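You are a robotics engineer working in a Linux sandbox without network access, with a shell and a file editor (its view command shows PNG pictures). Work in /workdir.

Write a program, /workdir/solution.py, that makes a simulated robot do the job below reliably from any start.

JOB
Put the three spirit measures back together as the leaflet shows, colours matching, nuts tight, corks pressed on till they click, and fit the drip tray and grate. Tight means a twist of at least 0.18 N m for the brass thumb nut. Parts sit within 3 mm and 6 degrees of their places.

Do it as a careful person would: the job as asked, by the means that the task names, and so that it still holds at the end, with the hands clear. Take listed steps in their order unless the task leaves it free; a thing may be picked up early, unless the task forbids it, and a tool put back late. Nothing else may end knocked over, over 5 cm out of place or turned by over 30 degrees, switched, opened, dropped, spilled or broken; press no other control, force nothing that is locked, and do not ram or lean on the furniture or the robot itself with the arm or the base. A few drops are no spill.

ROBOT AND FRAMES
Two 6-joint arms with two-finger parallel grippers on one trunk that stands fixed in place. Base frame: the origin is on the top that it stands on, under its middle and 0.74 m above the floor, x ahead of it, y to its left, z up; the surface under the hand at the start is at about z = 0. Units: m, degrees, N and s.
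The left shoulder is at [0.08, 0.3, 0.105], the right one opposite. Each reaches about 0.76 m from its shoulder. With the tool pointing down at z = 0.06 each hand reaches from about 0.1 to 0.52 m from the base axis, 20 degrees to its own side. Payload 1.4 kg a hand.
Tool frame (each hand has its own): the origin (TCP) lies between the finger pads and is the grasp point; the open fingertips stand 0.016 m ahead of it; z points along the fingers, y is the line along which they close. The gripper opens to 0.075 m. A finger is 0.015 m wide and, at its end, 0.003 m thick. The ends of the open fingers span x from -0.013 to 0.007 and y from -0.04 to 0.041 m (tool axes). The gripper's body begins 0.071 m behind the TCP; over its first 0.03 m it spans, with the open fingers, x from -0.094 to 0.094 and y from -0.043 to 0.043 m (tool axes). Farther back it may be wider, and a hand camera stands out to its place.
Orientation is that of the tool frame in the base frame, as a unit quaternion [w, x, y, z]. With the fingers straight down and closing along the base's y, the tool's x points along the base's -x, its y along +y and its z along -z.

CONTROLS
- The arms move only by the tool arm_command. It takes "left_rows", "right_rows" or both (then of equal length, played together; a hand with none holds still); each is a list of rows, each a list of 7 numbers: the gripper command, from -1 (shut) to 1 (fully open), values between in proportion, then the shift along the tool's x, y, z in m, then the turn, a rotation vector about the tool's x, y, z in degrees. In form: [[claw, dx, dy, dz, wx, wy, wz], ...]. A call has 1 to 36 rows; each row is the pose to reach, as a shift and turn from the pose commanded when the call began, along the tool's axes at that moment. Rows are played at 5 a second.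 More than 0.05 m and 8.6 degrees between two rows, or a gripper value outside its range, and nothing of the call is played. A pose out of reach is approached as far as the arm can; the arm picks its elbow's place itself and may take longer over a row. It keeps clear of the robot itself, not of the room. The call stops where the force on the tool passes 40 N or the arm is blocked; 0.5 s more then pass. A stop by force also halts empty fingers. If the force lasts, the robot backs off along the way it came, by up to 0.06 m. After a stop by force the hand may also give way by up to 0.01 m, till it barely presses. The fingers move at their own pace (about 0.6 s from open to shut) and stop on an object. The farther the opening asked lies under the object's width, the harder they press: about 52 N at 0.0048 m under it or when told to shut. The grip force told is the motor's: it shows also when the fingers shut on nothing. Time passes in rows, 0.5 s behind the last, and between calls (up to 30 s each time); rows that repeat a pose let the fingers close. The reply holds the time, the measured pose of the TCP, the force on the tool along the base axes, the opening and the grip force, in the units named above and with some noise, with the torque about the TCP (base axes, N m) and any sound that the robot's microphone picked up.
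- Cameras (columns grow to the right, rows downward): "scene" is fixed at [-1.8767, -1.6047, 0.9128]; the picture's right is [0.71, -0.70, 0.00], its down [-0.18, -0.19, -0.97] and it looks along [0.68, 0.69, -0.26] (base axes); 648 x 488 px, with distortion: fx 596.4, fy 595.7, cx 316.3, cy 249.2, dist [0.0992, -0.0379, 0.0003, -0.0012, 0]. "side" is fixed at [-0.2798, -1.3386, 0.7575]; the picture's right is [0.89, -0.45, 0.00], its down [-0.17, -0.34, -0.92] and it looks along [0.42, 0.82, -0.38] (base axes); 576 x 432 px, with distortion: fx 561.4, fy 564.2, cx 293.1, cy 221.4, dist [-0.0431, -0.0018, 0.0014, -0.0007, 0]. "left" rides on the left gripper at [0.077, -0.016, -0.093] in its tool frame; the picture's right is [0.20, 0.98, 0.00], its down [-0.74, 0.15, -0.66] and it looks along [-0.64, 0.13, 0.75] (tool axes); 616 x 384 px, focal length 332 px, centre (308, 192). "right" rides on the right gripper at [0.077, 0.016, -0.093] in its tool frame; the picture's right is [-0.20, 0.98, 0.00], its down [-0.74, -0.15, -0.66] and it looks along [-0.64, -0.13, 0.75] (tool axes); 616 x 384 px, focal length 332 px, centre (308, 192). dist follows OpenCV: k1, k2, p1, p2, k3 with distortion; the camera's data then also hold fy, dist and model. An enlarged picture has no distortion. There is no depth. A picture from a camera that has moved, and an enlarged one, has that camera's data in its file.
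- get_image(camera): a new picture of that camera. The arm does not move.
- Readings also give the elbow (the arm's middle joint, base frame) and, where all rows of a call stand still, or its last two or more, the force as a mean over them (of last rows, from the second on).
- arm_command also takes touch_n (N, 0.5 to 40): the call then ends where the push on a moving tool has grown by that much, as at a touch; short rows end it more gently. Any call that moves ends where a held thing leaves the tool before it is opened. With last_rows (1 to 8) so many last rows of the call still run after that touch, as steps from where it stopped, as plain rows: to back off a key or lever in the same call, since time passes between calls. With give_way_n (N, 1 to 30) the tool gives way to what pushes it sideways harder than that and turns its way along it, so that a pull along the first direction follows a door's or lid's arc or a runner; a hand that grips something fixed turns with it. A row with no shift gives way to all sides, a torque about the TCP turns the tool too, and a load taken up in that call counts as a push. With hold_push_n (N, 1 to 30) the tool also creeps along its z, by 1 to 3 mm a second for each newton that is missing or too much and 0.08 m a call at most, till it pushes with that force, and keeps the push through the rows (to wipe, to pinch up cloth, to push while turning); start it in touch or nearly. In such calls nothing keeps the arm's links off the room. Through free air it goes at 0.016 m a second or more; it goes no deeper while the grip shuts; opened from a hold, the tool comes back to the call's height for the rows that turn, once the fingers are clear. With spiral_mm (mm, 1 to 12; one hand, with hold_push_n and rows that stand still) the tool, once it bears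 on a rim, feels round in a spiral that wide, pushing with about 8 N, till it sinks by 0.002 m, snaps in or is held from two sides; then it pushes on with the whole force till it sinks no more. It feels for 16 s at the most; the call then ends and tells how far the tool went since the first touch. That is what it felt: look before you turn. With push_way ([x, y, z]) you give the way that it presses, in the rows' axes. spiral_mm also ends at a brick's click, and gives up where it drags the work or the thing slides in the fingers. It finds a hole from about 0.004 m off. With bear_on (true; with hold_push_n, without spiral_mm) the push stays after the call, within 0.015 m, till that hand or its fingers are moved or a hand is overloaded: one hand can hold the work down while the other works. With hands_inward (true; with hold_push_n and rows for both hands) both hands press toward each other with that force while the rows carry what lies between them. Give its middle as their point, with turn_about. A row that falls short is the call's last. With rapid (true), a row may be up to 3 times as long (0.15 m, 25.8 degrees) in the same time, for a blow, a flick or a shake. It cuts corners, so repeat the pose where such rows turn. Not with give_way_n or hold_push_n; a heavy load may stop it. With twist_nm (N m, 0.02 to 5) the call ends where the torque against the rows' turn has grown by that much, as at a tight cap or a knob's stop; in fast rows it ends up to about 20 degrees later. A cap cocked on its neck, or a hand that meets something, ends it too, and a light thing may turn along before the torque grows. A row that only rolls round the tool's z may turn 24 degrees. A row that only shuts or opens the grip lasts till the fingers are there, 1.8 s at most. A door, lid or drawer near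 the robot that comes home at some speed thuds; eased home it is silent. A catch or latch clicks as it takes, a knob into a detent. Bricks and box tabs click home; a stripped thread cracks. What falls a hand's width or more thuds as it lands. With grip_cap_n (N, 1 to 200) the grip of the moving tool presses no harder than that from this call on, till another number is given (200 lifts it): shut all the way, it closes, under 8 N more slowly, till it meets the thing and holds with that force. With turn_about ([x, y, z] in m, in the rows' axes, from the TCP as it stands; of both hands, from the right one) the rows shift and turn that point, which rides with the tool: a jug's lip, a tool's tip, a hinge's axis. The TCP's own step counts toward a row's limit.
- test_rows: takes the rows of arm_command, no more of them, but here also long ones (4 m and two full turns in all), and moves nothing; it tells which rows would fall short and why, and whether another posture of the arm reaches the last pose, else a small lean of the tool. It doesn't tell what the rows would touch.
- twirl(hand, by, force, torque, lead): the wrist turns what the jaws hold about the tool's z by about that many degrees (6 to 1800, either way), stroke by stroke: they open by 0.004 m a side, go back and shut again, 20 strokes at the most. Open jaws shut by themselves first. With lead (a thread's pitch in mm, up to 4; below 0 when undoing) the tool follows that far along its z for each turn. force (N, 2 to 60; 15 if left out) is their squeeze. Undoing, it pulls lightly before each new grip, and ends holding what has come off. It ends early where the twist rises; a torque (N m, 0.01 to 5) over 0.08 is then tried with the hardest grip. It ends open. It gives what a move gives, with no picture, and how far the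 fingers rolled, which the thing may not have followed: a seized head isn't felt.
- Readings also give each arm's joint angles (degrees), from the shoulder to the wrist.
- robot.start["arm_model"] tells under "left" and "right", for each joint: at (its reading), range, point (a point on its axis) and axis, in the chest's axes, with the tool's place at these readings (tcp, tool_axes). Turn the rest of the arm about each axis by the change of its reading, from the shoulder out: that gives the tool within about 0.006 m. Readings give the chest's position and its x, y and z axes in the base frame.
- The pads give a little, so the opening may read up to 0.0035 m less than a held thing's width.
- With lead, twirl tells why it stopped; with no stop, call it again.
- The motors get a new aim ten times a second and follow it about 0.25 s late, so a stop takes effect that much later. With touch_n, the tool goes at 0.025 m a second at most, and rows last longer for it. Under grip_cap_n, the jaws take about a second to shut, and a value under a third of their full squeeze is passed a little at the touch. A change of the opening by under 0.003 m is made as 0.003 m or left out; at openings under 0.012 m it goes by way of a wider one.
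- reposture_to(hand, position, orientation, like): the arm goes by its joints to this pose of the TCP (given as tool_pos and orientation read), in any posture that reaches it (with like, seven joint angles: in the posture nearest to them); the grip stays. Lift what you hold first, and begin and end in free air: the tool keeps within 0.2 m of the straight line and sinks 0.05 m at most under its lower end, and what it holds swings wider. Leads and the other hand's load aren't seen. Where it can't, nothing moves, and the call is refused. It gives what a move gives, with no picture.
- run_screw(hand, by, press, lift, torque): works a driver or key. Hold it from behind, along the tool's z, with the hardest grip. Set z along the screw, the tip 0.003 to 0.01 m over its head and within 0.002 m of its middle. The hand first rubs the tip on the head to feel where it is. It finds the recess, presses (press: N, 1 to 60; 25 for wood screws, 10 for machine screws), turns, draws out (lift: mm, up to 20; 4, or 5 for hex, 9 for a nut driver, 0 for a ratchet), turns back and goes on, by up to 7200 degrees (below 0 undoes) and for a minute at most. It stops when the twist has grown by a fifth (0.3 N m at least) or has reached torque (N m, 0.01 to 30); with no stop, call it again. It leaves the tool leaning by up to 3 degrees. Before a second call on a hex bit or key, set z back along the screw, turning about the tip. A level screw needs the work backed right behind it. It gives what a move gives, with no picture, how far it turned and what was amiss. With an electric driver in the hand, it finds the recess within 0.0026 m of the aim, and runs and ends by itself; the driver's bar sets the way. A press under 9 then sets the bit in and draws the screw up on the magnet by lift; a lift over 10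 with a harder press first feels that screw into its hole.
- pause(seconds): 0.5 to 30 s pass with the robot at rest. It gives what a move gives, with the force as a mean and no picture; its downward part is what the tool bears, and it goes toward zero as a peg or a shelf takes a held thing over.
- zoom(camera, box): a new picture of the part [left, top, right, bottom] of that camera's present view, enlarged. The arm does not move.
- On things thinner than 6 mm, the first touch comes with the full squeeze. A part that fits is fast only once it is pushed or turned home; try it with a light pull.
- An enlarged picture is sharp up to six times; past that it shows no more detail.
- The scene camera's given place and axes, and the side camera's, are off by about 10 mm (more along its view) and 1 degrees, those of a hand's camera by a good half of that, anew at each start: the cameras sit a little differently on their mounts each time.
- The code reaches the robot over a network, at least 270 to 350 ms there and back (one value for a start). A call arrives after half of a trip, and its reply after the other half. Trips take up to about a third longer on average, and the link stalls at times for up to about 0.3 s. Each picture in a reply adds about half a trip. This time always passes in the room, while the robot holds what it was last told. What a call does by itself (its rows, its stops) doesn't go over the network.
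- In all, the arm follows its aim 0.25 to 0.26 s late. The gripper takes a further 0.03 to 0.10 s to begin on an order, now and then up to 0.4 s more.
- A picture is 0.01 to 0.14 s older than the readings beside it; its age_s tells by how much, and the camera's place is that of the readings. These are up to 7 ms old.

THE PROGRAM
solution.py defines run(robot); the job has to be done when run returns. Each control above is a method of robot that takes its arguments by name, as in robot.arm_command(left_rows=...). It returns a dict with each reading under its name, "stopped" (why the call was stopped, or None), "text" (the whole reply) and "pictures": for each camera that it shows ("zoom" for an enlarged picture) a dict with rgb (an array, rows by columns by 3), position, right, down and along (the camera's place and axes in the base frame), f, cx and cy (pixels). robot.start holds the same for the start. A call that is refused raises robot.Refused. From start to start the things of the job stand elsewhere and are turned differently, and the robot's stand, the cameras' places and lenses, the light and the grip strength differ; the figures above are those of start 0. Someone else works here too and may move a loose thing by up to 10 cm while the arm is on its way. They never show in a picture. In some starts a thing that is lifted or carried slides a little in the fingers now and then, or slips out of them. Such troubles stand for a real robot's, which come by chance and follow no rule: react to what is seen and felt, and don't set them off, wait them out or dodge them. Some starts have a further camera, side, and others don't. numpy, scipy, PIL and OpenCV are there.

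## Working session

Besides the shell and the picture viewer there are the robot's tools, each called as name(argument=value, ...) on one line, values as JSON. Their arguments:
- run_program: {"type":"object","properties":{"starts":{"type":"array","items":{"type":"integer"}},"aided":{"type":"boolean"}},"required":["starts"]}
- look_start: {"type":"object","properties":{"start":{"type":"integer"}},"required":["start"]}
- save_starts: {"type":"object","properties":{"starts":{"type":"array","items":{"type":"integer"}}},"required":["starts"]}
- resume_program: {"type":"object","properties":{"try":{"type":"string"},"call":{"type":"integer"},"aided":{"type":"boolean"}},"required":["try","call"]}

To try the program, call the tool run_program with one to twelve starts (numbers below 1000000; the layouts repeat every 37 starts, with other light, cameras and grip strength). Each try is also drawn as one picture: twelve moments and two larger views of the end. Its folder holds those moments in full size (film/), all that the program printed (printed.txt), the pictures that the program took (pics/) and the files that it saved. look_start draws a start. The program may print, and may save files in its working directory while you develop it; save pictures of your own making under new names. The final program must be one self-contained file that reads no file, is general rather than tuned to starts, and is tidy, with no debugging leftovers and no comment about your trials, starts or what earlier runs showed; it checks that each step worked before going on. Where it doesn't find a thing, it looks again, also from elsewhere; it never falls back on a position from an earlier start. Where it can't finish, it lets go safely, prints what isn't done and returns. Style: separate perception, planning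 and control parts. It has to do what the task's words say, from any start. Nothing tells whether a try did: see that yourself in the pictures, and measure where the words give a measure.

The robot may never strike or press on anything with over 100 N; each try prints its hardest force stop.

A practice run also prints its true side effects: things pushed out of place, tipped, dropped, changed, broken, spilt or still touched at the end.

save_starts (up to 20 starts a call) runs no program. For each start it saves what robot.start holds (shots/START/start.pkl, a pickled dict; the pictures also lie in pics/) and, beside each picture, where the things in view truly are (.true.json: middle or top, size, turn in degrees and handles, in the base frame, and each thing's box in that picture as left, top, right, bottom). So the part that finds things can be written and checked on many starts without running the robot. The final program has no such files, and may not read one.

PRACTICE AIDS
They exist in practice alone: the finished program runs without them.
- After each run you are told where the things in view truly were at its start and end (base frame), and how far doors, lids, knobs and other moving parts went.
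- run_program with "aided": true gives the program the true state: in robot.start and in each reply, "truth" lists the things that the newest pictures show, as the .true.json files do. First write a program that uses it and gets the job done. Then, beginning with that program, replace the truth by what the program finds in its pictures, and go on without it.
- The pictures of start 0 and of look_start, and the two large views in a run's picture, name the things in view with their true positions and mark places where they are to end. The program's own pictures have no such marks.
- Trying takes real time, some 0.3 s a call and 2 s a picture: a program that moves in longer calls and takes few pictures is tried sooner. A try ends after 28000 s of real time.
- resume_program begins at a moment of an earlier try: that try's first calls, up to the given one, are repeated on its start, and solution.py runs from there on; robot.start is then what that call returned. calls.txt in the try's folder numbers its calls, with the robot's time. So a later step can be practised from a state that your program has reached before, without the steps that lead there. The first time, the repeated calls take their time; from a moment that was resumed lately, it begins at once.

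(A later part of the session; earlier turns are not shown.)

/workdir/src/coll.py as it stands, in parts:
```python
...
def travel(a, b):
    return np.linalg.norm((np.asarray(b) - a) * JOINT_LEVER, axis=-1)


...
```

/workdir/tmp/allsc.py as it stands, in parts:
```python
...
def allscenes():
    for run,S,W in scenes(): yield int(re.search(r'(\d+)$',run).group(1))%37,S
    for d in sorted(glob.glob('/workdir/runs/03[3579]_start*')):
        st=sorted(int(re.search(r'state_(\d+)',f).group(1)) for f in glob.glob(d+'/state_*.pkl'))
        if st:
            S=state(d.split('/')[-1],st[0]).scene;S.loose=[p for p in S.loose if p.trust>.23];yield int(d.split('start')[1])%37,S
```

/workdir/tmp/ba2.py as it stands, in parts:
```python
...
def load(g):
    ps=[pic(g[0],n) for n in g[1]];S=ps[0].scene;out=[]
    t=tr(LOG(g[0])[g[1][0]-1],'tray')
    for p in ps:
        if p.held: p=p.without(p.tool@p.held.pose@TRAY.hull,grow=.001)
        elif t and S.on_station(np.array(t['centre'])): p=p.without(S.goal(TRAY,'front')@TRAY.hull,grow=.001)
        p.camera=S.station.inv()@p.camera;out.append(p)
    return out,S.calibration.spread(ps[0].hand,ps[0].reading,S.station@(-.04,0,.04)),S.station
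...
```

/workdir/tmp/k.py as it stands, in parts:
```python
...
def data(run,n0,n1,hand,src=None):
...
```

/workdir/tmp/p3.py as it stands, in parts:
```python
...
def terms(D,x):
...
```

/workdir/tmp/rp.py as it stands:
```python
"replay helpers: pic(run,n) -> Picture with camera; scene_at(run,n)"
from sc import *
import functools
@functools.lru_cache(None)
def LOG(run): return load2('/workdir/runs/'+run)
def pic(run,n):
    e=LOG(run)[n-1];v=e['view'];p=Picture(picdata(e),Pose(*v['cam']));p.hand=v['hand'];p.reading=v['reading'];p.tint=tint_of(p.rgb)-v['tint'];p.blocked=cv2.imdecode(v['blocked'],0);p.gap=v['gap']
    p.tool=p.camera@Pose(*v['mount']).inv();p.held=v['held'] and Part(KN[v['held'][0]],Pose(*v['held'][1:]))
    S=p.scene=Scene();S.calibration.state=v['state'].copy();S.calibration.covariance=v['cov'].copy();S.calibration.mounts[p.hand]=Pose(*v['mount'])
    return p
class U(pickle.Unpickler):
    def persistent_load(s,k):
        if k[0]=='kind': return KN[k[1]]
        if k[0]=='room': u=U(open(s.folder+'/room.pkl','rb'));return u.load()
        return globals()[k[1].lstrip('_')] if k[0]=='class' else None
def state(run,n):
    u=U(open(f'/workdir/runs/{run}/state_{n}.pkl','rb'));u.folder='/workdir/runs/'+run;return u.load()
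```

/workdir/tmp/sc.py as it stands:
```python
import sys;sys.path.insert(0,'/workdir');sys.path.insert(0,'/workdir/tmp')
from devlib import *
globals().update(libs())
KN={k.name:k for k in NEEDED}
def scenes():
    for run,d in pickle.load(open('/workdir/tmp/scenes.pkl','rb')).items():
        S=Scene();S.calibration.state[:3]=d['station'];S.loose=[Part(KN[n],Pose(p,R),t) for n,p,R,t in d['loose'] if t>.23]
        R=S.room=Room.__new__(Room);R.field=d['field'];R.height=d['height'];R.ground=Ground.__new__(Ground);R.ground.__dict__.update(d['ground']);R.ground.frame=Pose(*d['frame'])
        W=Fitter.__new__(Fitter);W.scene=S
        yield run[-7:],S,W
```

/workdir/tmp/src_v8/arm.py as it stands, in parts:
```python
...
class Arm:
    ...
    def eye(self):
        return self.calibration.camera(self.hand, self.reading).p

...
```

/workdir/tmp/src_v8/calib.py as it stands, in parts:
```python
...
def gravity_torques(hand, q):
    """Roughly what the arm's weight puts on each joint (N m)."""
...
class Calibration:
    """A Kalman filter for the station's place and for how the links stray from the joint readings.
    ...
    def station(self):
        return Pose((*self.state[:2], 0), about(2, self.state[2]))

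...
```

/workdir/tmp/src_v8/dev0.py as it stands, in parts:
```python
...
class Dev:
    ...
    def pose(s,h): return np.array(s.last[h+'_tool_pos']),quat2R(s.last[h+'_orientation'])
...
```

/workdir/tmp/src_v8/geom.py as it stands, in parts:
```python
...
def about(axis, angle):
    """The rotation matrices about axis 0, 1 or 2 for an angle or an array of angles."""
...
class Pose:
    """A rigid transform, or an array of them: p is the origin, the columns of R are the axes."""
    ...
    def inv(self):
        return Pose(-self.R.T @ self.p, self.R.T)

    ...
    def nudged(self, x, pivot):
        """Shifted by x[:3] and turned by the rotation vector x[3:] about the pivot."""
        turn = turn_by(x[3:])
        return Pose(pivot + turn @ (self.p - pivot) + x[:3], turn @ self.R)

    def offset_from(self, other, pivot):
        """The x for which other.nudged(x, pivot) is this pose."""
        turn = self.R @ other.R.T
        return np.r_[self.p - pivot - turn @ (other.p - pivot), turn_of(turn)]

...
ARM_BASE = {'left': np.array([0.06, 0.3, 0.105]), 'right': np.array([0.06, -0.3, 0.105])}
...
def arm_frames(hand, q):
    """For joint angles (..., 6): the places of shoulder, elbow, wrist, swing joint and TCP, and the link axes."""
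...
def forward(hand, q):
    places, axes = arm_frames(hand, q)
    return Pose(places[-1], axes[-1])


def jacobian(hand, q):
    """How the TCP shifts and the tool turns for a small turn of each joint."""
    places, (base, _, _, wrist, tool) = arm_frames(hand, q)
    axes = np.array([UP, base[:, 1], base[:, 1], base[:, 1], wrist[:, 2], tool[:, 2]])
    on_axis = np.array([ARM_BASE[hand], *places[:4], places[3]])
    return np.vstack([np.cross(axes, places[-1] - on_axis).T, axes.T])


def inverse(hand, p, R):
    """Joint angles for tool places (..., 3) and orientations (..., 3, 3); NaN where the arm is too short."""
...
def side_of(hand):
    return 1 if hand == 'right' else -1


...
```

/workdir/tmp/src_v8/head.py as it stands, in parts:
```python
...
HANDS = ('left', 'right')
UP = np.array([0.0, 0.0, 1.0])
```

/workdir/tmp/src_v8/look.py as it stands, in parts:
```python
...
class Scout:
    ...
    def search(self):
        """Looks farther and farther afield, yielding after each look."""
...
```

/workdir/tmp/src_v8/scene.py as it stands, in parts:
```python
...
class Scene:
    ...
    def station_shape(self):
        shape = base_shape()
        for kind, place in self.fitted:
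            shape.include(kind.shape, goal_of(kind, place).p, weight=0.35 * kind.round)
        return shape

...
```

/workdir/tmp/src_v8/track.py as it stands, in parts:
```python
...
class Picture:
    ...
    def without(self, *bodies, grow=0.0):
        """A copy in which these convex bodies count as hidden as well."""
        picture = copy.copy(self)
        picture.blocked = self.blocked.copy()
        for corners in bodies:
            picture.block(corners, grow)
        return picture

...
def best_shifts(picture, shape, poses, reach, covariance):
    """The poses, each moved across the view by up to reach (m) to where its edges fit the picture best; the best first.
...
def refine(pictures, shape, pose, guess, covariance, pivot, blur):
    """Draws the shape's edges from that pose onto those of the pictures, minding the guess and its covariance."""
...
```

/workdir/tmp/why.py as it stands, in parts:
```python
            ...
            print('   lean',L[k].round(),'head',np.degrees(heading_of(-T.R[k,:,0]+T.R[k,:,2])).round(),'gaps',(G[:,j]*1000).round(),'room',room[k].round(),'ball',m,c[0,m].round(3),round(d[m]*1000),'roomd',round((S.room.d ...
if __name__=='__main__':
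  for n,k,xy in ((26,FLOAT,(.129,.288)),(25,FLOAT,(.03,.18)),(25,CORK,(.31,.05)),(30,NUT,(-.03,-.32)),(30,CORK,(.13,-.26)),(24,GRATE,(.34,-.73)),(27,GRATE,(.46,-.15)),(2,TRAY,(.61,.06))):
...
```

View /workdir/tmp/m.png

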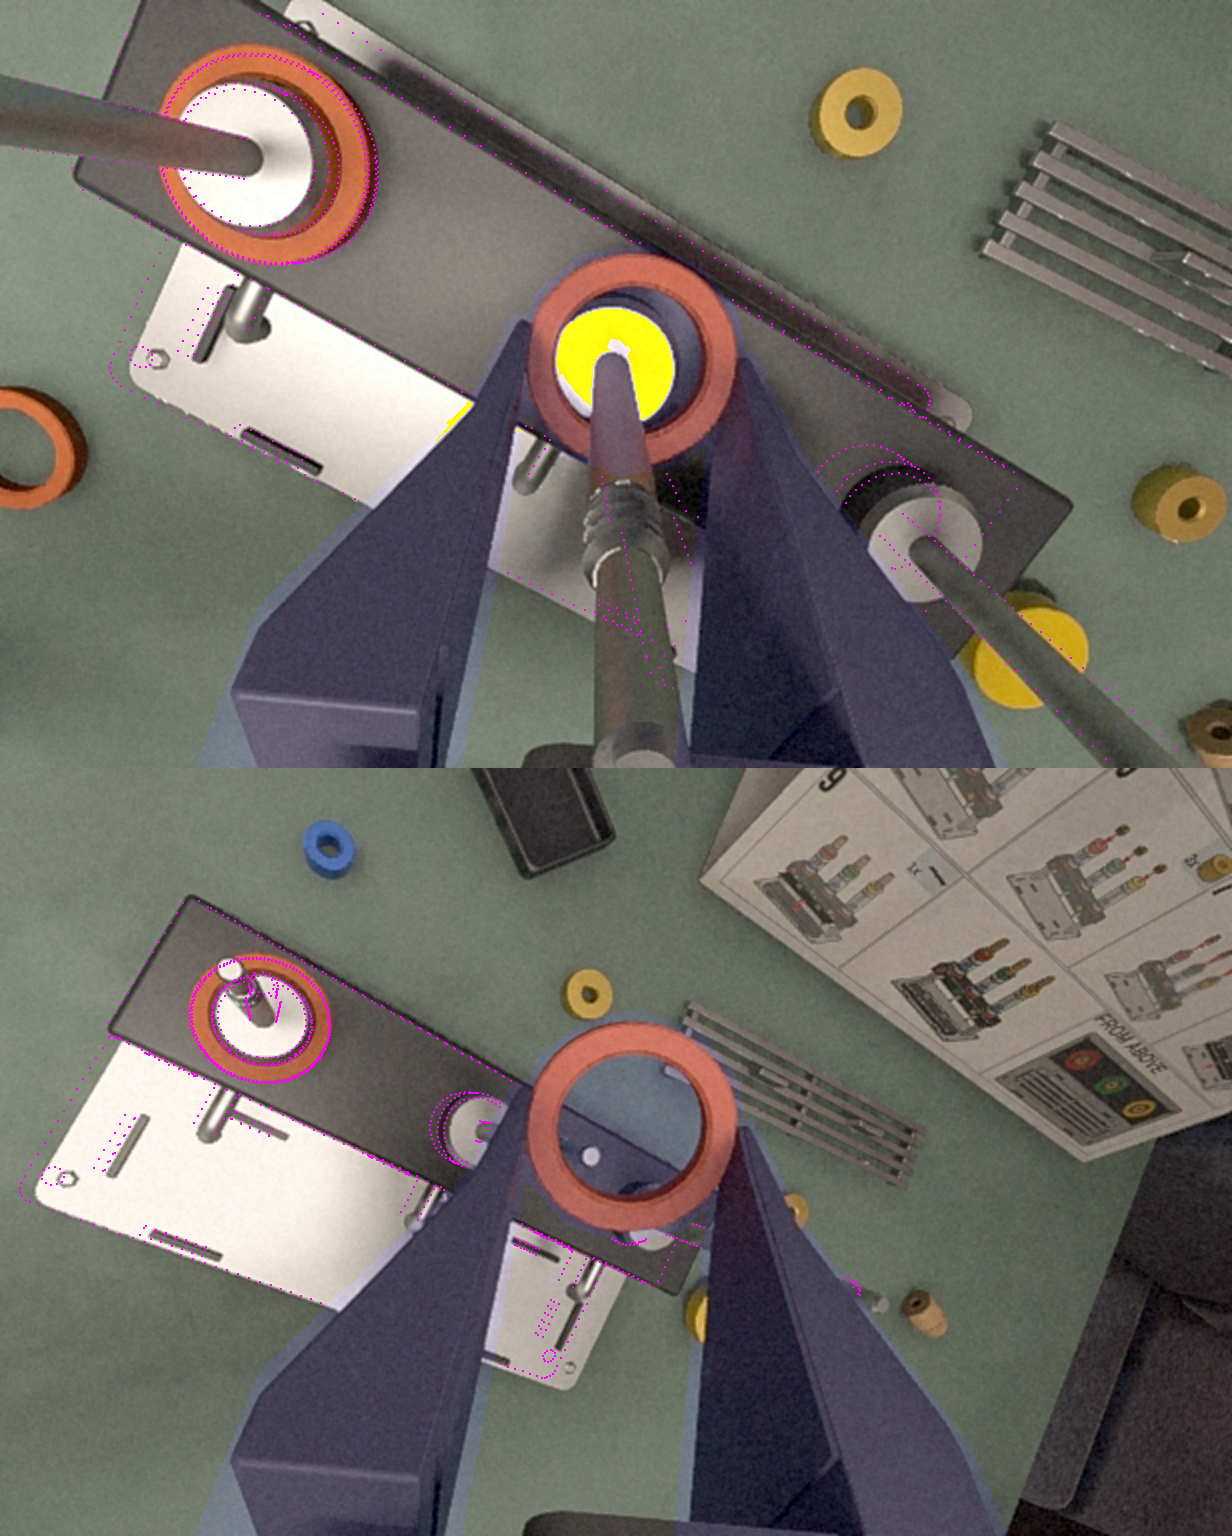

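```bash
cd /workdir/tmp; cat > v.py <<'E'
from rp import *
import glob,re,time
run='035_start27';ks=sorted(int(re.search(r'state_(\d+)',f).group(1)) for f in glob.glob(f'../runs/{run}/state_*.pkl'));S0=state(run,ks[-1]).scene.station;out=[]
for n in (52,54,56,81,118,122,160,195,201,214,426,503,648,765,1007):
    p=pic(run,n);S=state(run,max([k for k in ks if k<n] or ks[:1])).scene;S.calibration=p.scene.calibration
    if p.held: p=p.without(p.tool@p.held.pose@p.held.kind.hull,grow=.0005)
    piv=S.station@(0,0,.1);sh=S.station_shape();sp=np.diag([.008]*3+[.06]*3)**2;t=time.time()
    starts=[S.station.nudged(np.r_[0,0,0,np.radians(x)],piv) for x in itertools.product((-4,0,4),repeat=3)]
    c=best_shifts(p,sh,starts,.02,sp[:3,:3])[:6];fits=[refine([p],sh,x,S.station,sp,piv,.005) for x in c];b=max(fits,key=lambda f:f.support)
    b=refine([p],sh,b.pose,S.station,sp,piv,.003)
    tool=S0@b.pose.inv()@p.tool;q=inverse('left',tool.p,tool.R);rd=forward('left',p.reading)
    print(n,np.round([f.support for f in fits],2),round(b.support,2),(b.pose.offset_from(S.station,piv)*np.repeat((1000,57.3),3)).round(1),np.degrees(p.reading).round(),np.degrees(q-p.reading).round(1),gravity_torques('left',p.reading).round(2)[3:5],round(time.time()-t,1))
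    out.append((n,b.support,p.reading,tool.p,tool.R))
pickle.dump(out,open('s27.pkl','wb'))
E
python3 v.py
```

```text
52 [0.77 0.76 0.64 0.76 0.77 0.69] 0.76 [ 0.5 -6.8 10.3 -2.5 -1.2  1.1] [-36. -22.  15.  64. -10. -68.] [-3.5 -0.7  0.9 -0.6  2.  -3.9] [0.86 0.09] 1.9
54 [0.76 0.74 0.76 0.76 0.67 0.74] 0.76 [-12.5  -1.7 -13.9   1.8   2.5  -2.5] [ 11.  -4.  31.  63. -73. -59.] [-1.6 -4.8  4.2 -6.8 -0.4 -8.2] [0.14 0.44] 1.8
56 [0.73 0.64 0.73 0.73 0.66 0.72] 0.73 [-1.3 -1.1 -0.5  0.1  0.2 -0.9] [  6. -19.  40.  54. -64. -34.] [-2.  -4.   3.2 -4.2  0.3 -6.2] [0.44 0.4 ] 2.0
81 [0.86 0.86 0.85 0.69 0.8  0.85] 0.86 [-1.2 -2.2 -1.6 -0.1  0.1 -0.5] [ -1. -13.  24.  55. -45. -93.] [-1.9 -2.7  2.2 -1.9  0.8 -4.2] [0.65 0.31] 1.2
118 [0.78 0.75 0.58 0.78 0.58 0.53] 0.77 [-2.8 -8.3  8.  -4.  -1.9  0. ] [-62.  -1.   7.  58.  36. 102.] [-1.3  1.8 -1.9  2.3  1.  -2.9] [ 0.7  -0.27] 2.3
122 [0.55 0.49 0.47 0.48 0.51 0.44] 0.56 [-4.8  1.5  3.3 -2.4 -2.2 -0.1] [-60.  18.   5.  65.  27. 102.] [-1.2  1.2 -2.5  2.2  0.9 -2.8] [ 0.21 -0.24] 1.8
160 [0.52 0.54 0.44 0.43 0.39 0.45] 0.57 [-5.1  1.5  7.4 -3.2 -3.3 -0.5] [-64.  21.  13.  58.  43.  96.] [-1.   1.5 -2.8  2.9  0.1 -3.1] [ 0.14 -0.34] 1.8
195 [0.44 0.44 0.43 0.46 0.45 0.45] 0.66 [-6.1 -5.7 12.5 -5.7 -3.4 -3.2] [-76.  30.  13.  72.  70.  68.] [-0.5  3.2 -4.1  6.4 -0.8 -5.8] [-0.32 -0.4 ] 1.8
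201 [0.64 0.64 0.66 0.37 0.38 0.33] 0.68 [-0.8  2.   6.3 -3.  -1.   0.8] [-55. -28.  44.  31.  18.  80.] [-2.7  1.2 -0.5  0.9  2.3 -2.8] [ 1.04 -0.13] 1.6
214 [0.6  0.42 0.47 0.39 0.48 0.47] 0.67 [-3.1  0.8  8.4 -1.9 -3.6  0.2] [-55.  23.  -5.  76.  17. 108.] [-1.1  1.3 -2.   1.3 -0.2 -2.3] [ 0.07 -0.16] 1.8
426 [0.69 0.72 0.72 0.56 0.54 0.72] 0.72 [-9.1 -2.1 -4.2  0.8  0.3 -2.2] [  14.    3.   23.   71.  -70. -108.] [-1.  -4.3  4.  -6.  -0.7 -7.2] [0.03 0.43] 2.4
503 [0.7  0.76 0.72 0.61 0.72 0.59] 0.78 [-5.2 -3.4  7.3 -4.6 -2.   0.7] [-69.   9.  -3.  54.  37. 108.] [-1.   2.2 -2.3  2.   0.7 -2.1] [ 0.78 -0.26] 2.2
648 [0.74 0.74 0.61 0.74 0.53 0.5 ] 0.74 [-0.6 -4.3  6.1 -1.9 -1.7  0.4] [-41.   4. -11.  75.  -5. 100.] [-1.5  0.6 -0.7  0.7  1.1 -2.6] [0.69 0.01] 2.8
765 [0.76 0.58 0.62 0.69 0.51 0.51] 0.76 [ 6.9 -4.3  6.3 -1.4 -2.1  0.9] [-31.   1.  -6.  68.   0.   0.] [-1.8 -0.5  0.7  0.6  0.9 -2.7] [ 0.75 -0.  ] 1.6
1007 [0.68 0.69 0.69 0.5  0.46 0.68] 0.69 [ 2.5  1.6  3.8 -1.3 -1.1  1.2] [-31. -14.  30.  33.   1.   1.] [-2.2 -0.5  0.7  0.6  1.3 -2.4] [ 1.   -0.01] 3.7
```

```bash
cd /workdir/tmp; cat > cal_data.py <<'E'
from rp import *
import glob,re,time
part=int(sys.argv[1]);out={}
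runs=['035_start%d'%i for i in (22,23,24,27,31,30)]+['033_start%d'%i for i in (45,50,52,54)]
for run in runs[part::2]:
    ks=sorted(int(re.search(r'state_(\d+)',f).group(1)) for f in glob.glob(f'../runs/{run}/state_*.pkl'));fin=state(run,ks[-1]).scene.calibration;S0=fin.station;data=[];seen={h:[] for h in HANDS};cache={}
    rows=[re.match(r' *(\d+) +station (\w+) doubt \[(.*?)\] shift \[(.*?)\] ([\d.]+) (\d+)',l) for l in open(f'../runs/{run}/notes.txt')]
    for m in rows:
        if not m: continue
        n,hand,sup,cnt=int(m.group(1)),m.group(2),float(m.group(5)),int(m.group(6));e=LOG(run)[n-1]
        if cnt<500 or 'view' not in e or e['view']['hand']!=hand or e['name']!='get_image' or n<42: continue
        r=e['view']['reading']
        if seen[hand] and travel(np.array(seen[hand]),r).min()<.09: continue
        p=pic(run,n);k=max([k for k in ks if k<n] or ks[:1]);S=cache[k]=cache.get(k) or state(run,k).scene;S.calibration=p.scene.calibration
        if p.held: p=p.without(p.tool@p.held.pose@p.held.kind.hull,grow=.0005)
        piv=S.station@(0,0,.1);sh=S.station_shape();sp=np.diag([.008]*3+[.06]*3)**2
        starts=[S.station.nudged(np.r_[0,0,0,np.radians(x)],piv) for x in (itertools.product((-4,0,4),repeat=3) if sup<.6 else [(0,0,0)])]
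        b=max([refine([p],sh,x,S.station,sp,piv,.004) for x in best_shifts(p,sh,starts,.015,sp[:3,:3])[:5]],key=lambda f:f.support);b=refine([p],sh,b.pose,S.station,sp,piv,.002)
        if b.support<.64: continue
        seen[hand].append(r);T=b.pose.inv()@p.tool   # tool in the station frame
        A=np.kron(np.eye(2),b.pose.R.T);data.append((n,hand,r,T.p,T.R,A@b.information@A.T,b.pose.inv()@piv,bool(p.held)))
    out[run]=(fin.state,data);print(run,len(data),flush=True)
pickle.dump(out,open(f'cal{part}.pkl','wb'))
E
export OMP_NUM_THREADS=1 OPENBLAS_NUM_THREADS=1; (timeout 550 python3 cal_data.py 0 & timeout 550 python3 cal_data.py 1; wait)
```

```text
035_start22 25
035_start23 19
035_start24 23
035_start31 21
035_start27 33
033_start45 21
035_start30 22
033_start50 11
033_start52 23
033_start54 23
```

```bash
cd /workdir/tmp; cat > cal_sel.py <<'E'
from sc import *
D={**pickle.load(open('cal0.pkl','rb')),**pickle.load(open('cal1.pkl','rb'))}
def screws(hand,q):
    pl,ax=arm_frames(hand,q);tcp=pl[-1];sw=ax[3]@about(2,q[4]);out={}
    fr={'base':(ARM_BASE[hand]*(1,1,0),np.eye(3)),'yaw':(pl[0],ax[0]),'up':(pl[1],ax[1]),'fore':(pl[2],ax[2]),'wr':(pl[3],ax[3]),'sw':(pl[3],sw),'tool':(tcp+ax[4]@(.077,0,-.093),ax[4])}
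    for k,(o,R) in fr.items():
        for i,a in enumerate('xyz'):
            out[f'r{a}_{k}']=np.r_[np.cross(R[:,i],tcp-o),R[:,i]];out[f't{a}_{k}']=np.r_[R[:,i],0,0,0]
    J=jacobian(hand,q)
    for i in range(6): out[f'g{i}']=J[:,i]*q[i];out[f's{i}']=J[:,i]*np.sin(2*q[i]);out[f'c{i}']=J[:,i]*np.cos(2*q[i])
    return out
PRE={run:[(d,screws(d[1],d[2]),jacobian(d[1],d[2]),Calibration.terms(d[1],d[2])[:,:18]) for d in data] for run,(st,data) in D.items()}
def evid(run,extra,local=1.,spread=None,verbose=False):
    st=D[run][0];ks=list(extra);m=18+len(ks);sp=np.r_[Calibration.SPREAD[:18] if spread is None else spread,[extra[k] for k in ks]]
    P=np.r_[.02,.02,.06,sp,sp]+1e-9;x=np.zeros(3+2*m)
    for it in range(3):
        H=[];y=[];Rn=[]
        S=Pose((*(st[:2]+x[:2]),0),about(2,st[2]+x[2]))
        for (n,hand,r,Tp,TR,I,piv,held),sc,J,tm in PRE[run]:
            o=3+m*HANDS.index(hand);th=x[o:o+m];E=np.array([sc[k] for k in ks]).reshape(-1,6).T
            pred=forward(hand,r+tm@th[:18]);pred=pred.nudged(E@th[18:],pred.p);obs=S@Pose(Tp,TR);pv=S@piv
            res=obs.offset_from(pred,pv);L=np.eye(6);L[:3,3:]=-np.cross(np.eye(3),pv-pred.p).T*-1
            h=np.zeros((6,len(x)));h[:,o:o+m]=L@np.c_[J@tm,E];h[0,0]=h[1,1]=h[5,2]=-1;h[:3,2]=-np.cross(UP,pv-S.p)
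            A=np.kron(np.eye(2),S.R);N=np.linalg.inv(A@I@A.T)+Calibration.FIT_NOISE+(L@J*Calibration.LOCAL*local)@(L@J*Calibration.LOCAL*local).T
            W=np.linalg.inv(np.linalg.cholesky(N));H.append(W@h);y.append(W@(res+h@x));Rn.append(np.linalg.slogdet(N)[1])
        H=np.vstack(H);y=np.concatenate(y);A=(H*P).T@(H*P)+np.eye(len(x));x=P*np.linalg.solve(A,(H*P).T@y)
    chi=((y-H@x)**2).sum()
    if verbose: print(run[-2:],'chi/n %.2f'%(chi/len(y)),*[dict(zip(ks,(x[3+m*i+18:3+m*i+m]*[1000 if k[0]=='t' else 57.3 for k in ks]).round(1).tolist())) for i in (0,1)])
    return -.5*(chi+((x/P)**2).sum()+np.linalg.slogdet(A)[1]+sum(Rn))
if __name__=='__main__':
  d=PRE['035_start27'][0];names=[k for k in d[1]]
  sig=lambda k:.003 if k[0]=='t' else np.radians(1.) if k[0] in 'rg' else np.radians(.5)
  cur={};tot=lambda ex,**k:np.array([evid(r,ex,**k) for r in D])
  base=tot(cur);print(list(D));print('local',[(l,(tot(cur,local=l)-base).sum().round()) for l in (.5,.7,1.5)])
  for rnd in range(5):
    sc=sorted(((tot({**cur,k:sig(k)})-base,k) for k in names if k not in cur),key=lambda t:-t[0].sum())
    print([(k,v.sum().round()) for v,k in sc[:6]],sc[0][0].round(),flush=True);cur[sc[0][1]]=sig(sc[0][1]);base=base+sc[0][0];names=[k for v,k in sc[:22]]
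  for r in D: evid(r,cur,verbose=True)
E
time timeout 550 python3 cal_sel.py
```

```text
['035_start22', '035_start24', '035_start31', '033_start45', '033_start52', '035_start23', '035_start27', '035_start30', '033_start50', '033_start54']
local [(0.5, np.float64(-497.0)), (0.7, np.float64(-200.0)), (1.5, np.float64(108.0))]
[('ty_base', np.float64(696.0)), ('tx_sw', np.float64(507.0)), ('tz_tool', np.float64(507.0)), ('rx_base', np.float64(493.0)), ('ry_tool', np.float64(478.0)), ('ty_yaw', np.float64(441.0))] [  1.   2.  23.  -1.  11.  19. 638.   2.   1.  -1.]
[('tx_tool', np.float64(228.0)), ('ry_tool', np.float64(99.0)), ('ry_base', np.float64(58.0)), ('rz_tool', np.float64(19.0)), ('rx_tool', np.float64(19.0)), ('ty_tool', np.float64(18.0))] [27. 23. 10. 92.  8. 22. 14.  5. 15. 12.]
[('ry_base', np.float64(71.0)), ('rx_tool', np.float64(32.0)), ('ry_tool', np.float64(25.0)), ('rz_tool', np.float64(17.0)), ('ty_tool', np.float64(16.0)), ('tx_yaw', np.float64(15.0))] [ 3.  5. 21.  7.  9.  6. -2.  9. -1. 14.]
[('rx_tool', np.float64(29.0)), ('ry_tool', np.float64(24.0)), ('rz_tool', np.float64(20.0)), ('ty_tool', np.float64(19.0)), ('tx_yaw', np.float64(9.0)), ('tx_sw', np.float64(5.0))] [ 0. -4. -3.  7.  1.  1. 18. -3.  6.  5.]
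[('ry_tool', np.float64(28.0)), ('tx_sw', np.float64(5.0)), ('tz_tool', np.float64(5.0)), ('tx_yaw', np.float64(3.0)), ('rz_tool', np.float64(-3.0)), ('ty_tool', np.float64(-5.0))] [-3. -3. -3. 22. 14. -2.  8. -1.  0. -3.]
22 chi/n 0.31 {'ty_base': 1.4, 'tx_tool': 0.9, 'ry_base': -0.8, 'rx_tool': -0.0, 'ry_tool': -0.0} {'ty_base': -1.4, 'tx_tool': 2.7, 'ry_base': -0.4, 'rx_tool': -0.3, 'ry_tool': -0.2}
24 chi/n 0.39 {'ty_base': 1.6, 'tx_tool': 1.8, 'ry_base': -0.4, 'rx_tool': 0.2, 'ry_tool': 0.1} {'ty_base': -1.6, 'tx_tool': 2.3, 'ry_base': -0.8, 'rx_tool': -0.0, 'ry_tool': 0.1}
31 chi/n 0.25 {'ty_base': 4.3, 'tx_tool': 2.2, 'ry_base': -0.4, 'rx_tool': -0.2, 'ry_tool': -0.0} {'ty_base': -4.2, 'tx_tool': 1.7, 'ry_base': -1.5, 'rx_tool': -0.0, 'ry_tool': 0.1}
45 chi/n 0.60 {'ty_base': -1.0, 'tx_tool': 2.3, 'ry_base': -0.6, 'rx_tool': -0.1, 'ry_tool': -0.5} {'ty_base': 1.0, 'tx_tool': 3.4, 'ry_base': -0.6, 'rx_tool': 0.5, 'ry_tool': -0.8}
52 chi/n 0.31 {'ty_base': -0.7, 'tx_tool': 0.5, 'ry_base': -0.6, 'rx_tool': 0.1, 'ry_tool': 0.8} {'ty_base': 0.7, 'tx_tool': 2.0, 'ry_base': -0.9, 'rx_tool': -0.4, 'ry_tool': 0.1}
23 chi/n 0.32 {'ty_base': 3.0, 'tx_tool': 2.9, 'ry_base': -0.7, 'rx_tool': 0.0, 'ry_tool': -0.4} {'ty_base': -3.0, 'tx_tool': 1.4, 'ry_base': -0.8, 'rx_tool': 0.4, 'ry_tool': 0.1}
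27 chi/n 0.84 {'ty_base': -4.9, 'tx_tool': 2.1, 'ry_base': -0.3, 'rx_tool': 0.3, 'ry_tool': 0.1} {'ty_base': 4.9, 'tx_tool': -1.0, 'ry_base': -0.5, 'rx_tool': -0.4, 'ry_tool': 0.6}
30 chi/n 0.20 {'ty_base': 0.4, 'tx_tool': 1.4, 'ry_base': -0.6, 'rx_tool': 0.2, 'ry_tool': 0.3} {'ty_base': -0.4, 'tx_tool': 1.8, 'ry_base': -1.1, 'rx_tool': -0.1, 'ry_tool': 0.1}
50 chi/n 0.11 {'ty_base': -0.1, 'tx_tool': 2.6, 'ry_base': -0.3, 'rx_tool': -0.5, 'ry_tool': -0.4} {'ty_base': 0.1, 'tx_tool': 2.1, 'ry_base': -0.4, 'rx_tool': -0.3, 'ry_tool': 0.4}
54 chi/n 0.30 {'ty_base': 1.5, 'tx_tool': 1.5, 'ry_base': -0.5, 'rx_tool': -0.2, 'ry_tool': 0.1} {'ty_base': -1.5, 'tx_tool': 1.8, 'ry_base': -1.3, 'rx_tool': -0.5, 'ry_tool': 0.1}
real	0m25.884s
user	0m25.722s
sys	0m0.046s
```

```bash
cd /workdir/tmp; python3 - <<'E'
from sc import *
import glob
for n in (0,3,20,21,24,25,26,27,28,29,30):
    s=pickle.load(open(f'../shots/{n}/start.pkl','rb'));o=[]
    for h in HANDS:
        y,sh,_,e,p,sw,r=np.radians(s[h+'_joint angles']);sd=side_of(h);q=np.array([sd*y,sh,e-np.pi/2,p,sd*(np.pi/2-sw),sd*r])
        o+=[s['arm_model'][h]['point'][0],((np.array(s[h+'_tool_pos'])-forward(h,q).p)*1000).round(1)]
    print(n,s['chest position'],*o)
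E
```

```text
0 [0.0001, -0.0001, 0.1051] [0.06, 0.3, -0.0409] [-0.3  0.1  0.3] [0.06, -0.3, -0.0409] [ 0.2 -0.   0.2]
3 [-0.0, -0.0, 0.1049] [0.06, 0.3, -0.0409] [0.  0.5 0.1] [0.06, -0.3, -0.0409] [ 0.1 -0.  -0.3]
20 [-0.0, -0.0, 0.1049] [0.06, 0.3, -0.0409] [0.3 0.2 0.2] [0.06, -0.3, -0.0409] [-0.1 -0.1 -0.4]
21 [-0.0001, -0.0001, 0.1049] [0.06, 0.3, -0.0409] [-0.3 -0.1 -0.3] [0.06, -0.3, -0.0409] [-0.1 -0.   0.3]
24 [0.0001, -0.0, 0.1048] [0.06, 0.3, -0.0409] [-0.1  0.  -0. ] [0.06, -0.3, -0.0409] [-0.1 -0.1  0.1]
25 [0.0001, 0.0001, 0.105] [0.06, 0.3, -0.0409] [0.3 0.3 0.1] [0.06, -0.3, -0.0409] [ 0.4  0.1 -0.2]
26 [0.0001, -0.0, 0.1051] [0.06, 0.3, -0.0409] [0.2 0.2 0.1] [0.06, -0.3, -0.0409] [0.2 0.2 0.4]
27 [0.0001, 0.0001, 0.1049] [0.06, 0.3, -0.0409] [-0.1  0.3 -0.2] [0.06, -0.3, -0.0409] [-0.   0.3  0. ]
28 [-0.0001, -0.0001, 0.105] [0.06, 0.3, -0.0409] [-0.   0.1  0.1] [0.06, -0.3, -0.0409] [-0.1  0.2  0.2]
29 [0.0001, -0.0001, 0.1049] [0.06, 0.3, -0.0409] [-0.4  0.3 -0. ] [0.06, -0.3, -0.0409] [-0.1  0.2 -0.3]
30 [-0.0001, 0.0001, 0.105] [0.06, 0.3, -0.0409] [-0.1 -0.1  0.3] [0.06, -0.3, -0.0409] [ 0.3 -0.1  0.1]
```

```bash
cd /workdir/tmp; cat > cal_sel2.py <<'E'
from cal_sel import *
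import cal_sel
r=np.radians
cur=dict(tx_base=.003,ty_base=.003,tz_base=.002,rx_base=r(.5),ry_base=r(.8),tx_tool=.002,ty_tool=.001,tz_tool=.001,rx_tool=r(.4),ry_tool=r(.4),tx_yaw=.001,tz_up=.001,tx_fore=.001)
G={'off_arm':[0,1,2],'off_wr':[3,4,5],'give_arm':[7,8],'give_wr':[9,10,11],'play':[15,16,17],'play_arm':[13,14]}
sp=Calibration.SPREAD[:18].copy();sp[[13,14]]=r(.05);loc=.7
def tot(cur,sp,loc): return sum(evid(x,cur,loc,sp) for x in D)
best=tot(cur,sp,loc);print(best,tot({},Calibration.SPREAD[:18],1))
for rnd in range(2):
  for k in ['loc',*cur,*G]:
    for f in (.5,2):
      c=dict(cur);s=sp.copy();l=loc
      if k=='loc': l*=f**.5
      elif k in c: c[k]*=f
      else: s[G[k]]*=f
      v=tot(c,s,l)
      if v>best+.5: best,cur,sp,loc=v,c,s,l;break
print(best,loc,{k:round(v*(1000 if k[0]=='t' else 57.3),2) for k,v in cur.items()},np.degrees(sp).round(2))
for x in D: evid(x,cur,loc,sp,True)
names=[k for k in PRE['035_start27'][0][1] if k not in cur];sig=lambda k:.0015 if k[0]=='t' else r(.5)
print(sorted((((tot({**cur,k:sig(k)},sp,loc)-best).round(),k) for k in names),reverse=True)[:8])
E
time timeout 550 python3 cal_sel2.py | sed "s/np.float64//g; s/'//g"
```

```text
6976.541926540657 5705.296944577585
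7229.4293780545395 0.35000000000000003 {tx_base: 12.0, ty_base: 3.0, tz_base: 2.0, rx_base: (0.13), ry_base: (0.8), tx_tool: 2.0, ty_tool: 1.0, tz_tool: 2.0, rx_tool: (0.2), ry_tool: (0.4), tx_yaw: 0.5, tz_up: 0.5, tx_fore: 0.5} [0.5  0.5  0.5  2.5  2.5  2.5  0.   0.04 0.04 0.35 0.35 0.35 0.   0.05 0.05 0.15 0.15 0.15]
22 chi/n 0.68 {tx_base: -14.1, ty_base: 0.8, tz_base: 0.7, rx_base: 0.0, ry_base: -0.5, tx_tool: 1.6, ty_tool: -0.4, tz_tool: -1.4, rx_tool: -0.0, ry_tool: 0.2, tx_yaw: -0.0, tz_up: 0.3, tx_fore: 0.1} {tx_base: 13.7, ty_base: -1.1, tz_base: -2.9, rx_base: 0.1, ry_base: -0.7, tx_tool: 2.6, ty_tool: -0.1, tz_tool: -0.9, rx_tool: -0.2, ry_tool: -0.3, tx_yaw: 0.3, tz_up: -0.2, tx_fore: 0.3}
24 chi/n 0.71 {tx_base: -12.2, ty_base: 0.6, tz_base: -0.7, rx_base: -0.0, ry_base: -0.3, tx_tool: 2.0, ty_tool: 0.3, tz_tool: -0.8, rx_tool: 0.1, ry_tool: 0.1, tx_yaw: -0.1, tz_up: -0.0, tx_fore: -0.1} {tx_base: 10.5, ty_base: -0.8, tz_base: -1.2, rx_base: 0.0, ry_base: -0.9, tx_tool: 2.1, ty_tool: -0.1, tz_tool: -1.1, rx_tool: 0.0, ry_tool: 0.0, tx_yaw: 0.2, tz_up: 0.2, tx_fore: -0.2}
31 chi/n 0.64 {tx_base: 6.8, ty_base: 3.4, tz_base: -0.6, rx_base: 0.0, ry_base: -0.7, tx_tool: 2.3, ty_tool: -0.6, tz_tool: -2.0, rx_tool: -0.1, ry_tool: 0.1, tx_yaw: -0.1, tz_up: -0.0, tx_fore: -0.1} {tx_base: -4.1, ty_base: -3.3, tz_base: 0.2, rx_base: -0.1, ry_base: -1.5, tx_tool: 1.9, ty_tool: -0.2, tz_tool: -1.7, rx_tool: -0.0, ry_tool: 0.2, tx_yaw: -0.2, tz_up: 0.1, tx_fore: 0.1}
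45 chi/n 0.93 {tx_base: -0.4, ty_base: -1.3, tz_base: -1.4, rx_base: 0.1, ry_base: -0.6, tx_tool: 2.5, ty_tool: -0.4, tz_tool: -1.1, rx_tool: -0.1, ry_tool: -0.5, tx_yaw: 0.0, tz_up: -0.1, tx_fore: -0.1} {tx_base: 1.0, ty_base: 1.3, tz_base: 0.7, rx_base: -0.0, ry_base: -0.7, tx_tool: 3.4, ty_tool: 0.7, tz_tool: 0.6, rx_tool: 0.4, ry_tool: -0.8, tx_yaw: -0.1, tz_up: -0.0, tx_fore: 0.3}
52 chi/n 0.76 {tx_base: 1.9, ty_base: -1.4, tz_base: -1.2, rx_base: -0.1, ry_base: -0.7, tx_tool: 0.6, ty_tool: 0.3, tz_tool: -1.1, rx_tool: 0.0, ry_tool: 0.8, tx_yaw: 0.2, tz_up: -0.0, tx_fore: 0.0} {tx_base: -0.6, ty_base: 1.4, tz_base: -0.1, rx_base: -0.0, ry_base: -1.1, tx_tool: 2.0, ty_tool: -0.2, tz_tool: -1.2, rx_tool: -0.3, ry_tool: -0.0, tx_yaw: 0.1, tz_up: -0.1, tx_fore: 0.3}
23 chi/n 0.72 {tx_base: 7.6, ty_base: 2.1, tz_base: -3.6, rx_base: 0.1, ry_base: -1.1, tx_tool: 2.6, ty_tool: 0.0, tz_tool: -0.6, rx_tool: -0.0, ry_tool: -0.3, tx_yaw: -0.1, tz_up: -0.1, tx_fore: -0.0} {tx_base: -6.3, ty_base: -1.9, tz_base: -1.1, rx_base: 0.0, ry_base: -0.5, tx_tool: 1.7, ty_tool: 0.9, tz_tool: -1.7, rx_tool: 0.3, ry_tool: 0.2, tx_yaw: 0.2, tz_up: -0.1, tx_fore: -0.0}
27 chi/n 1.44 {tx_base: 0.6, ty_base: -3.8, tz_base: -1.2, rx_base: -0.1, ry_base: -0.5, tx_tool: 2.1, ty_tool: 0.5, tz_tool: -1.8, rx_tool: 0.2, ry_tool: 0.2, tx_yaw: 0.2, tz_up: -0.3, tx_fore: -0.3} {tx_base: -1.4, ty_base: 3.7, tz_base: 0.7, rx_base: 0.1, ry_base: -0.7, tx_tool: -1.5, ty_tool: -2.8, tz_tool: 3.8, rx_tool: -0.5, ry_tool: 0.5, tx_yaw: -0.3, tz_up: 0.1, tx_fore: 0.1}
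30 chi/n 0.55 {tx_base: -7.0, ty_base: 0.3, tz_base: -0.0, rx_base: 0.0, ry_base: -0.7, tx_tool: 1.4, ty_tool: 0.3, tz_tool: -0.0, rx_tool: 0.1, ry_tool: 0.2, tx_yaw: 0.1, tz_up: -0.1, tx_fore: -0.0} {tx_base: 8.4, ty_base: -0.4, tz_base: -3.7, rx_base: 0.0, ry_base: -1.4, tx_tool: 1.5, ty_tool: -0.0, tz_tool: -0.1, rx_tool: -0.1, ry_tool: 0.2, tx_yaw: 0.3, tz_up: -0.0, tx_fore: 0.1}
50 chi/n 0.22 {tx_base: 5.5, ty_base: 0.5, tz_base: -2.1, rx_base: 0.0, ry_base: -0.3, tx_tool: 2.2, ty_tool: -0.3, tz_tool: 0.9, rx_tool: -0.4, ry_tool: -0.4, tx_yaw: 0.1, tz_up: 0.1, tx_fore: -0.1} {tx_base: -6.6, ty_base: -0.4, tz_base: -1.3, rx_base: 0.0, ry_base: -0.1, tx_tool: 2.0, ty_tool: 0.7, tz_tool: 0.1, rx_tool: -0.2, ry_tool: 0.5, tx_yaw: -0.0, tz_up: 0.0, tx_fore: -0.0}
54 chi/n 0.67 {tx_base: 9.3, ty_base: 1.0, tz_base: -1.6, rx_base: 0.1, ry_base: -0.6, tx_tool: 1.4, ty_tool: -0.2, tz_tool: -0.5, rx_tool: -0.1, ry_tool: 0.1, tx_yaw: -0.1, tz_up: 0.1, tx_fore: -0.1} {tx_base: -7.5, ty_base: -0.7, tz_base: -0.8, rx_base: -0.1, ry_base: -1.4, tx_tool: 1.9, ty_tool: -0.5, tz_tool: -1.0, rx_tool: -0.3, ry_tool: 0.1, tx_yaw: 0.0, tz_up: -0.4, tx_fore: 0.2}
[((1.0), rx_sw), ((-0.0), rz_wr), ((-0.0), rz_sw), ((-0.0), ry_wr), ((-0.0), ry_fore), ((-1.0), tz_yaw), ((-1.0), rz_base), ((-2.0), tz_fore)]
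real	0m22.151s
user	0m22.054s
sys	0m0.040s
```

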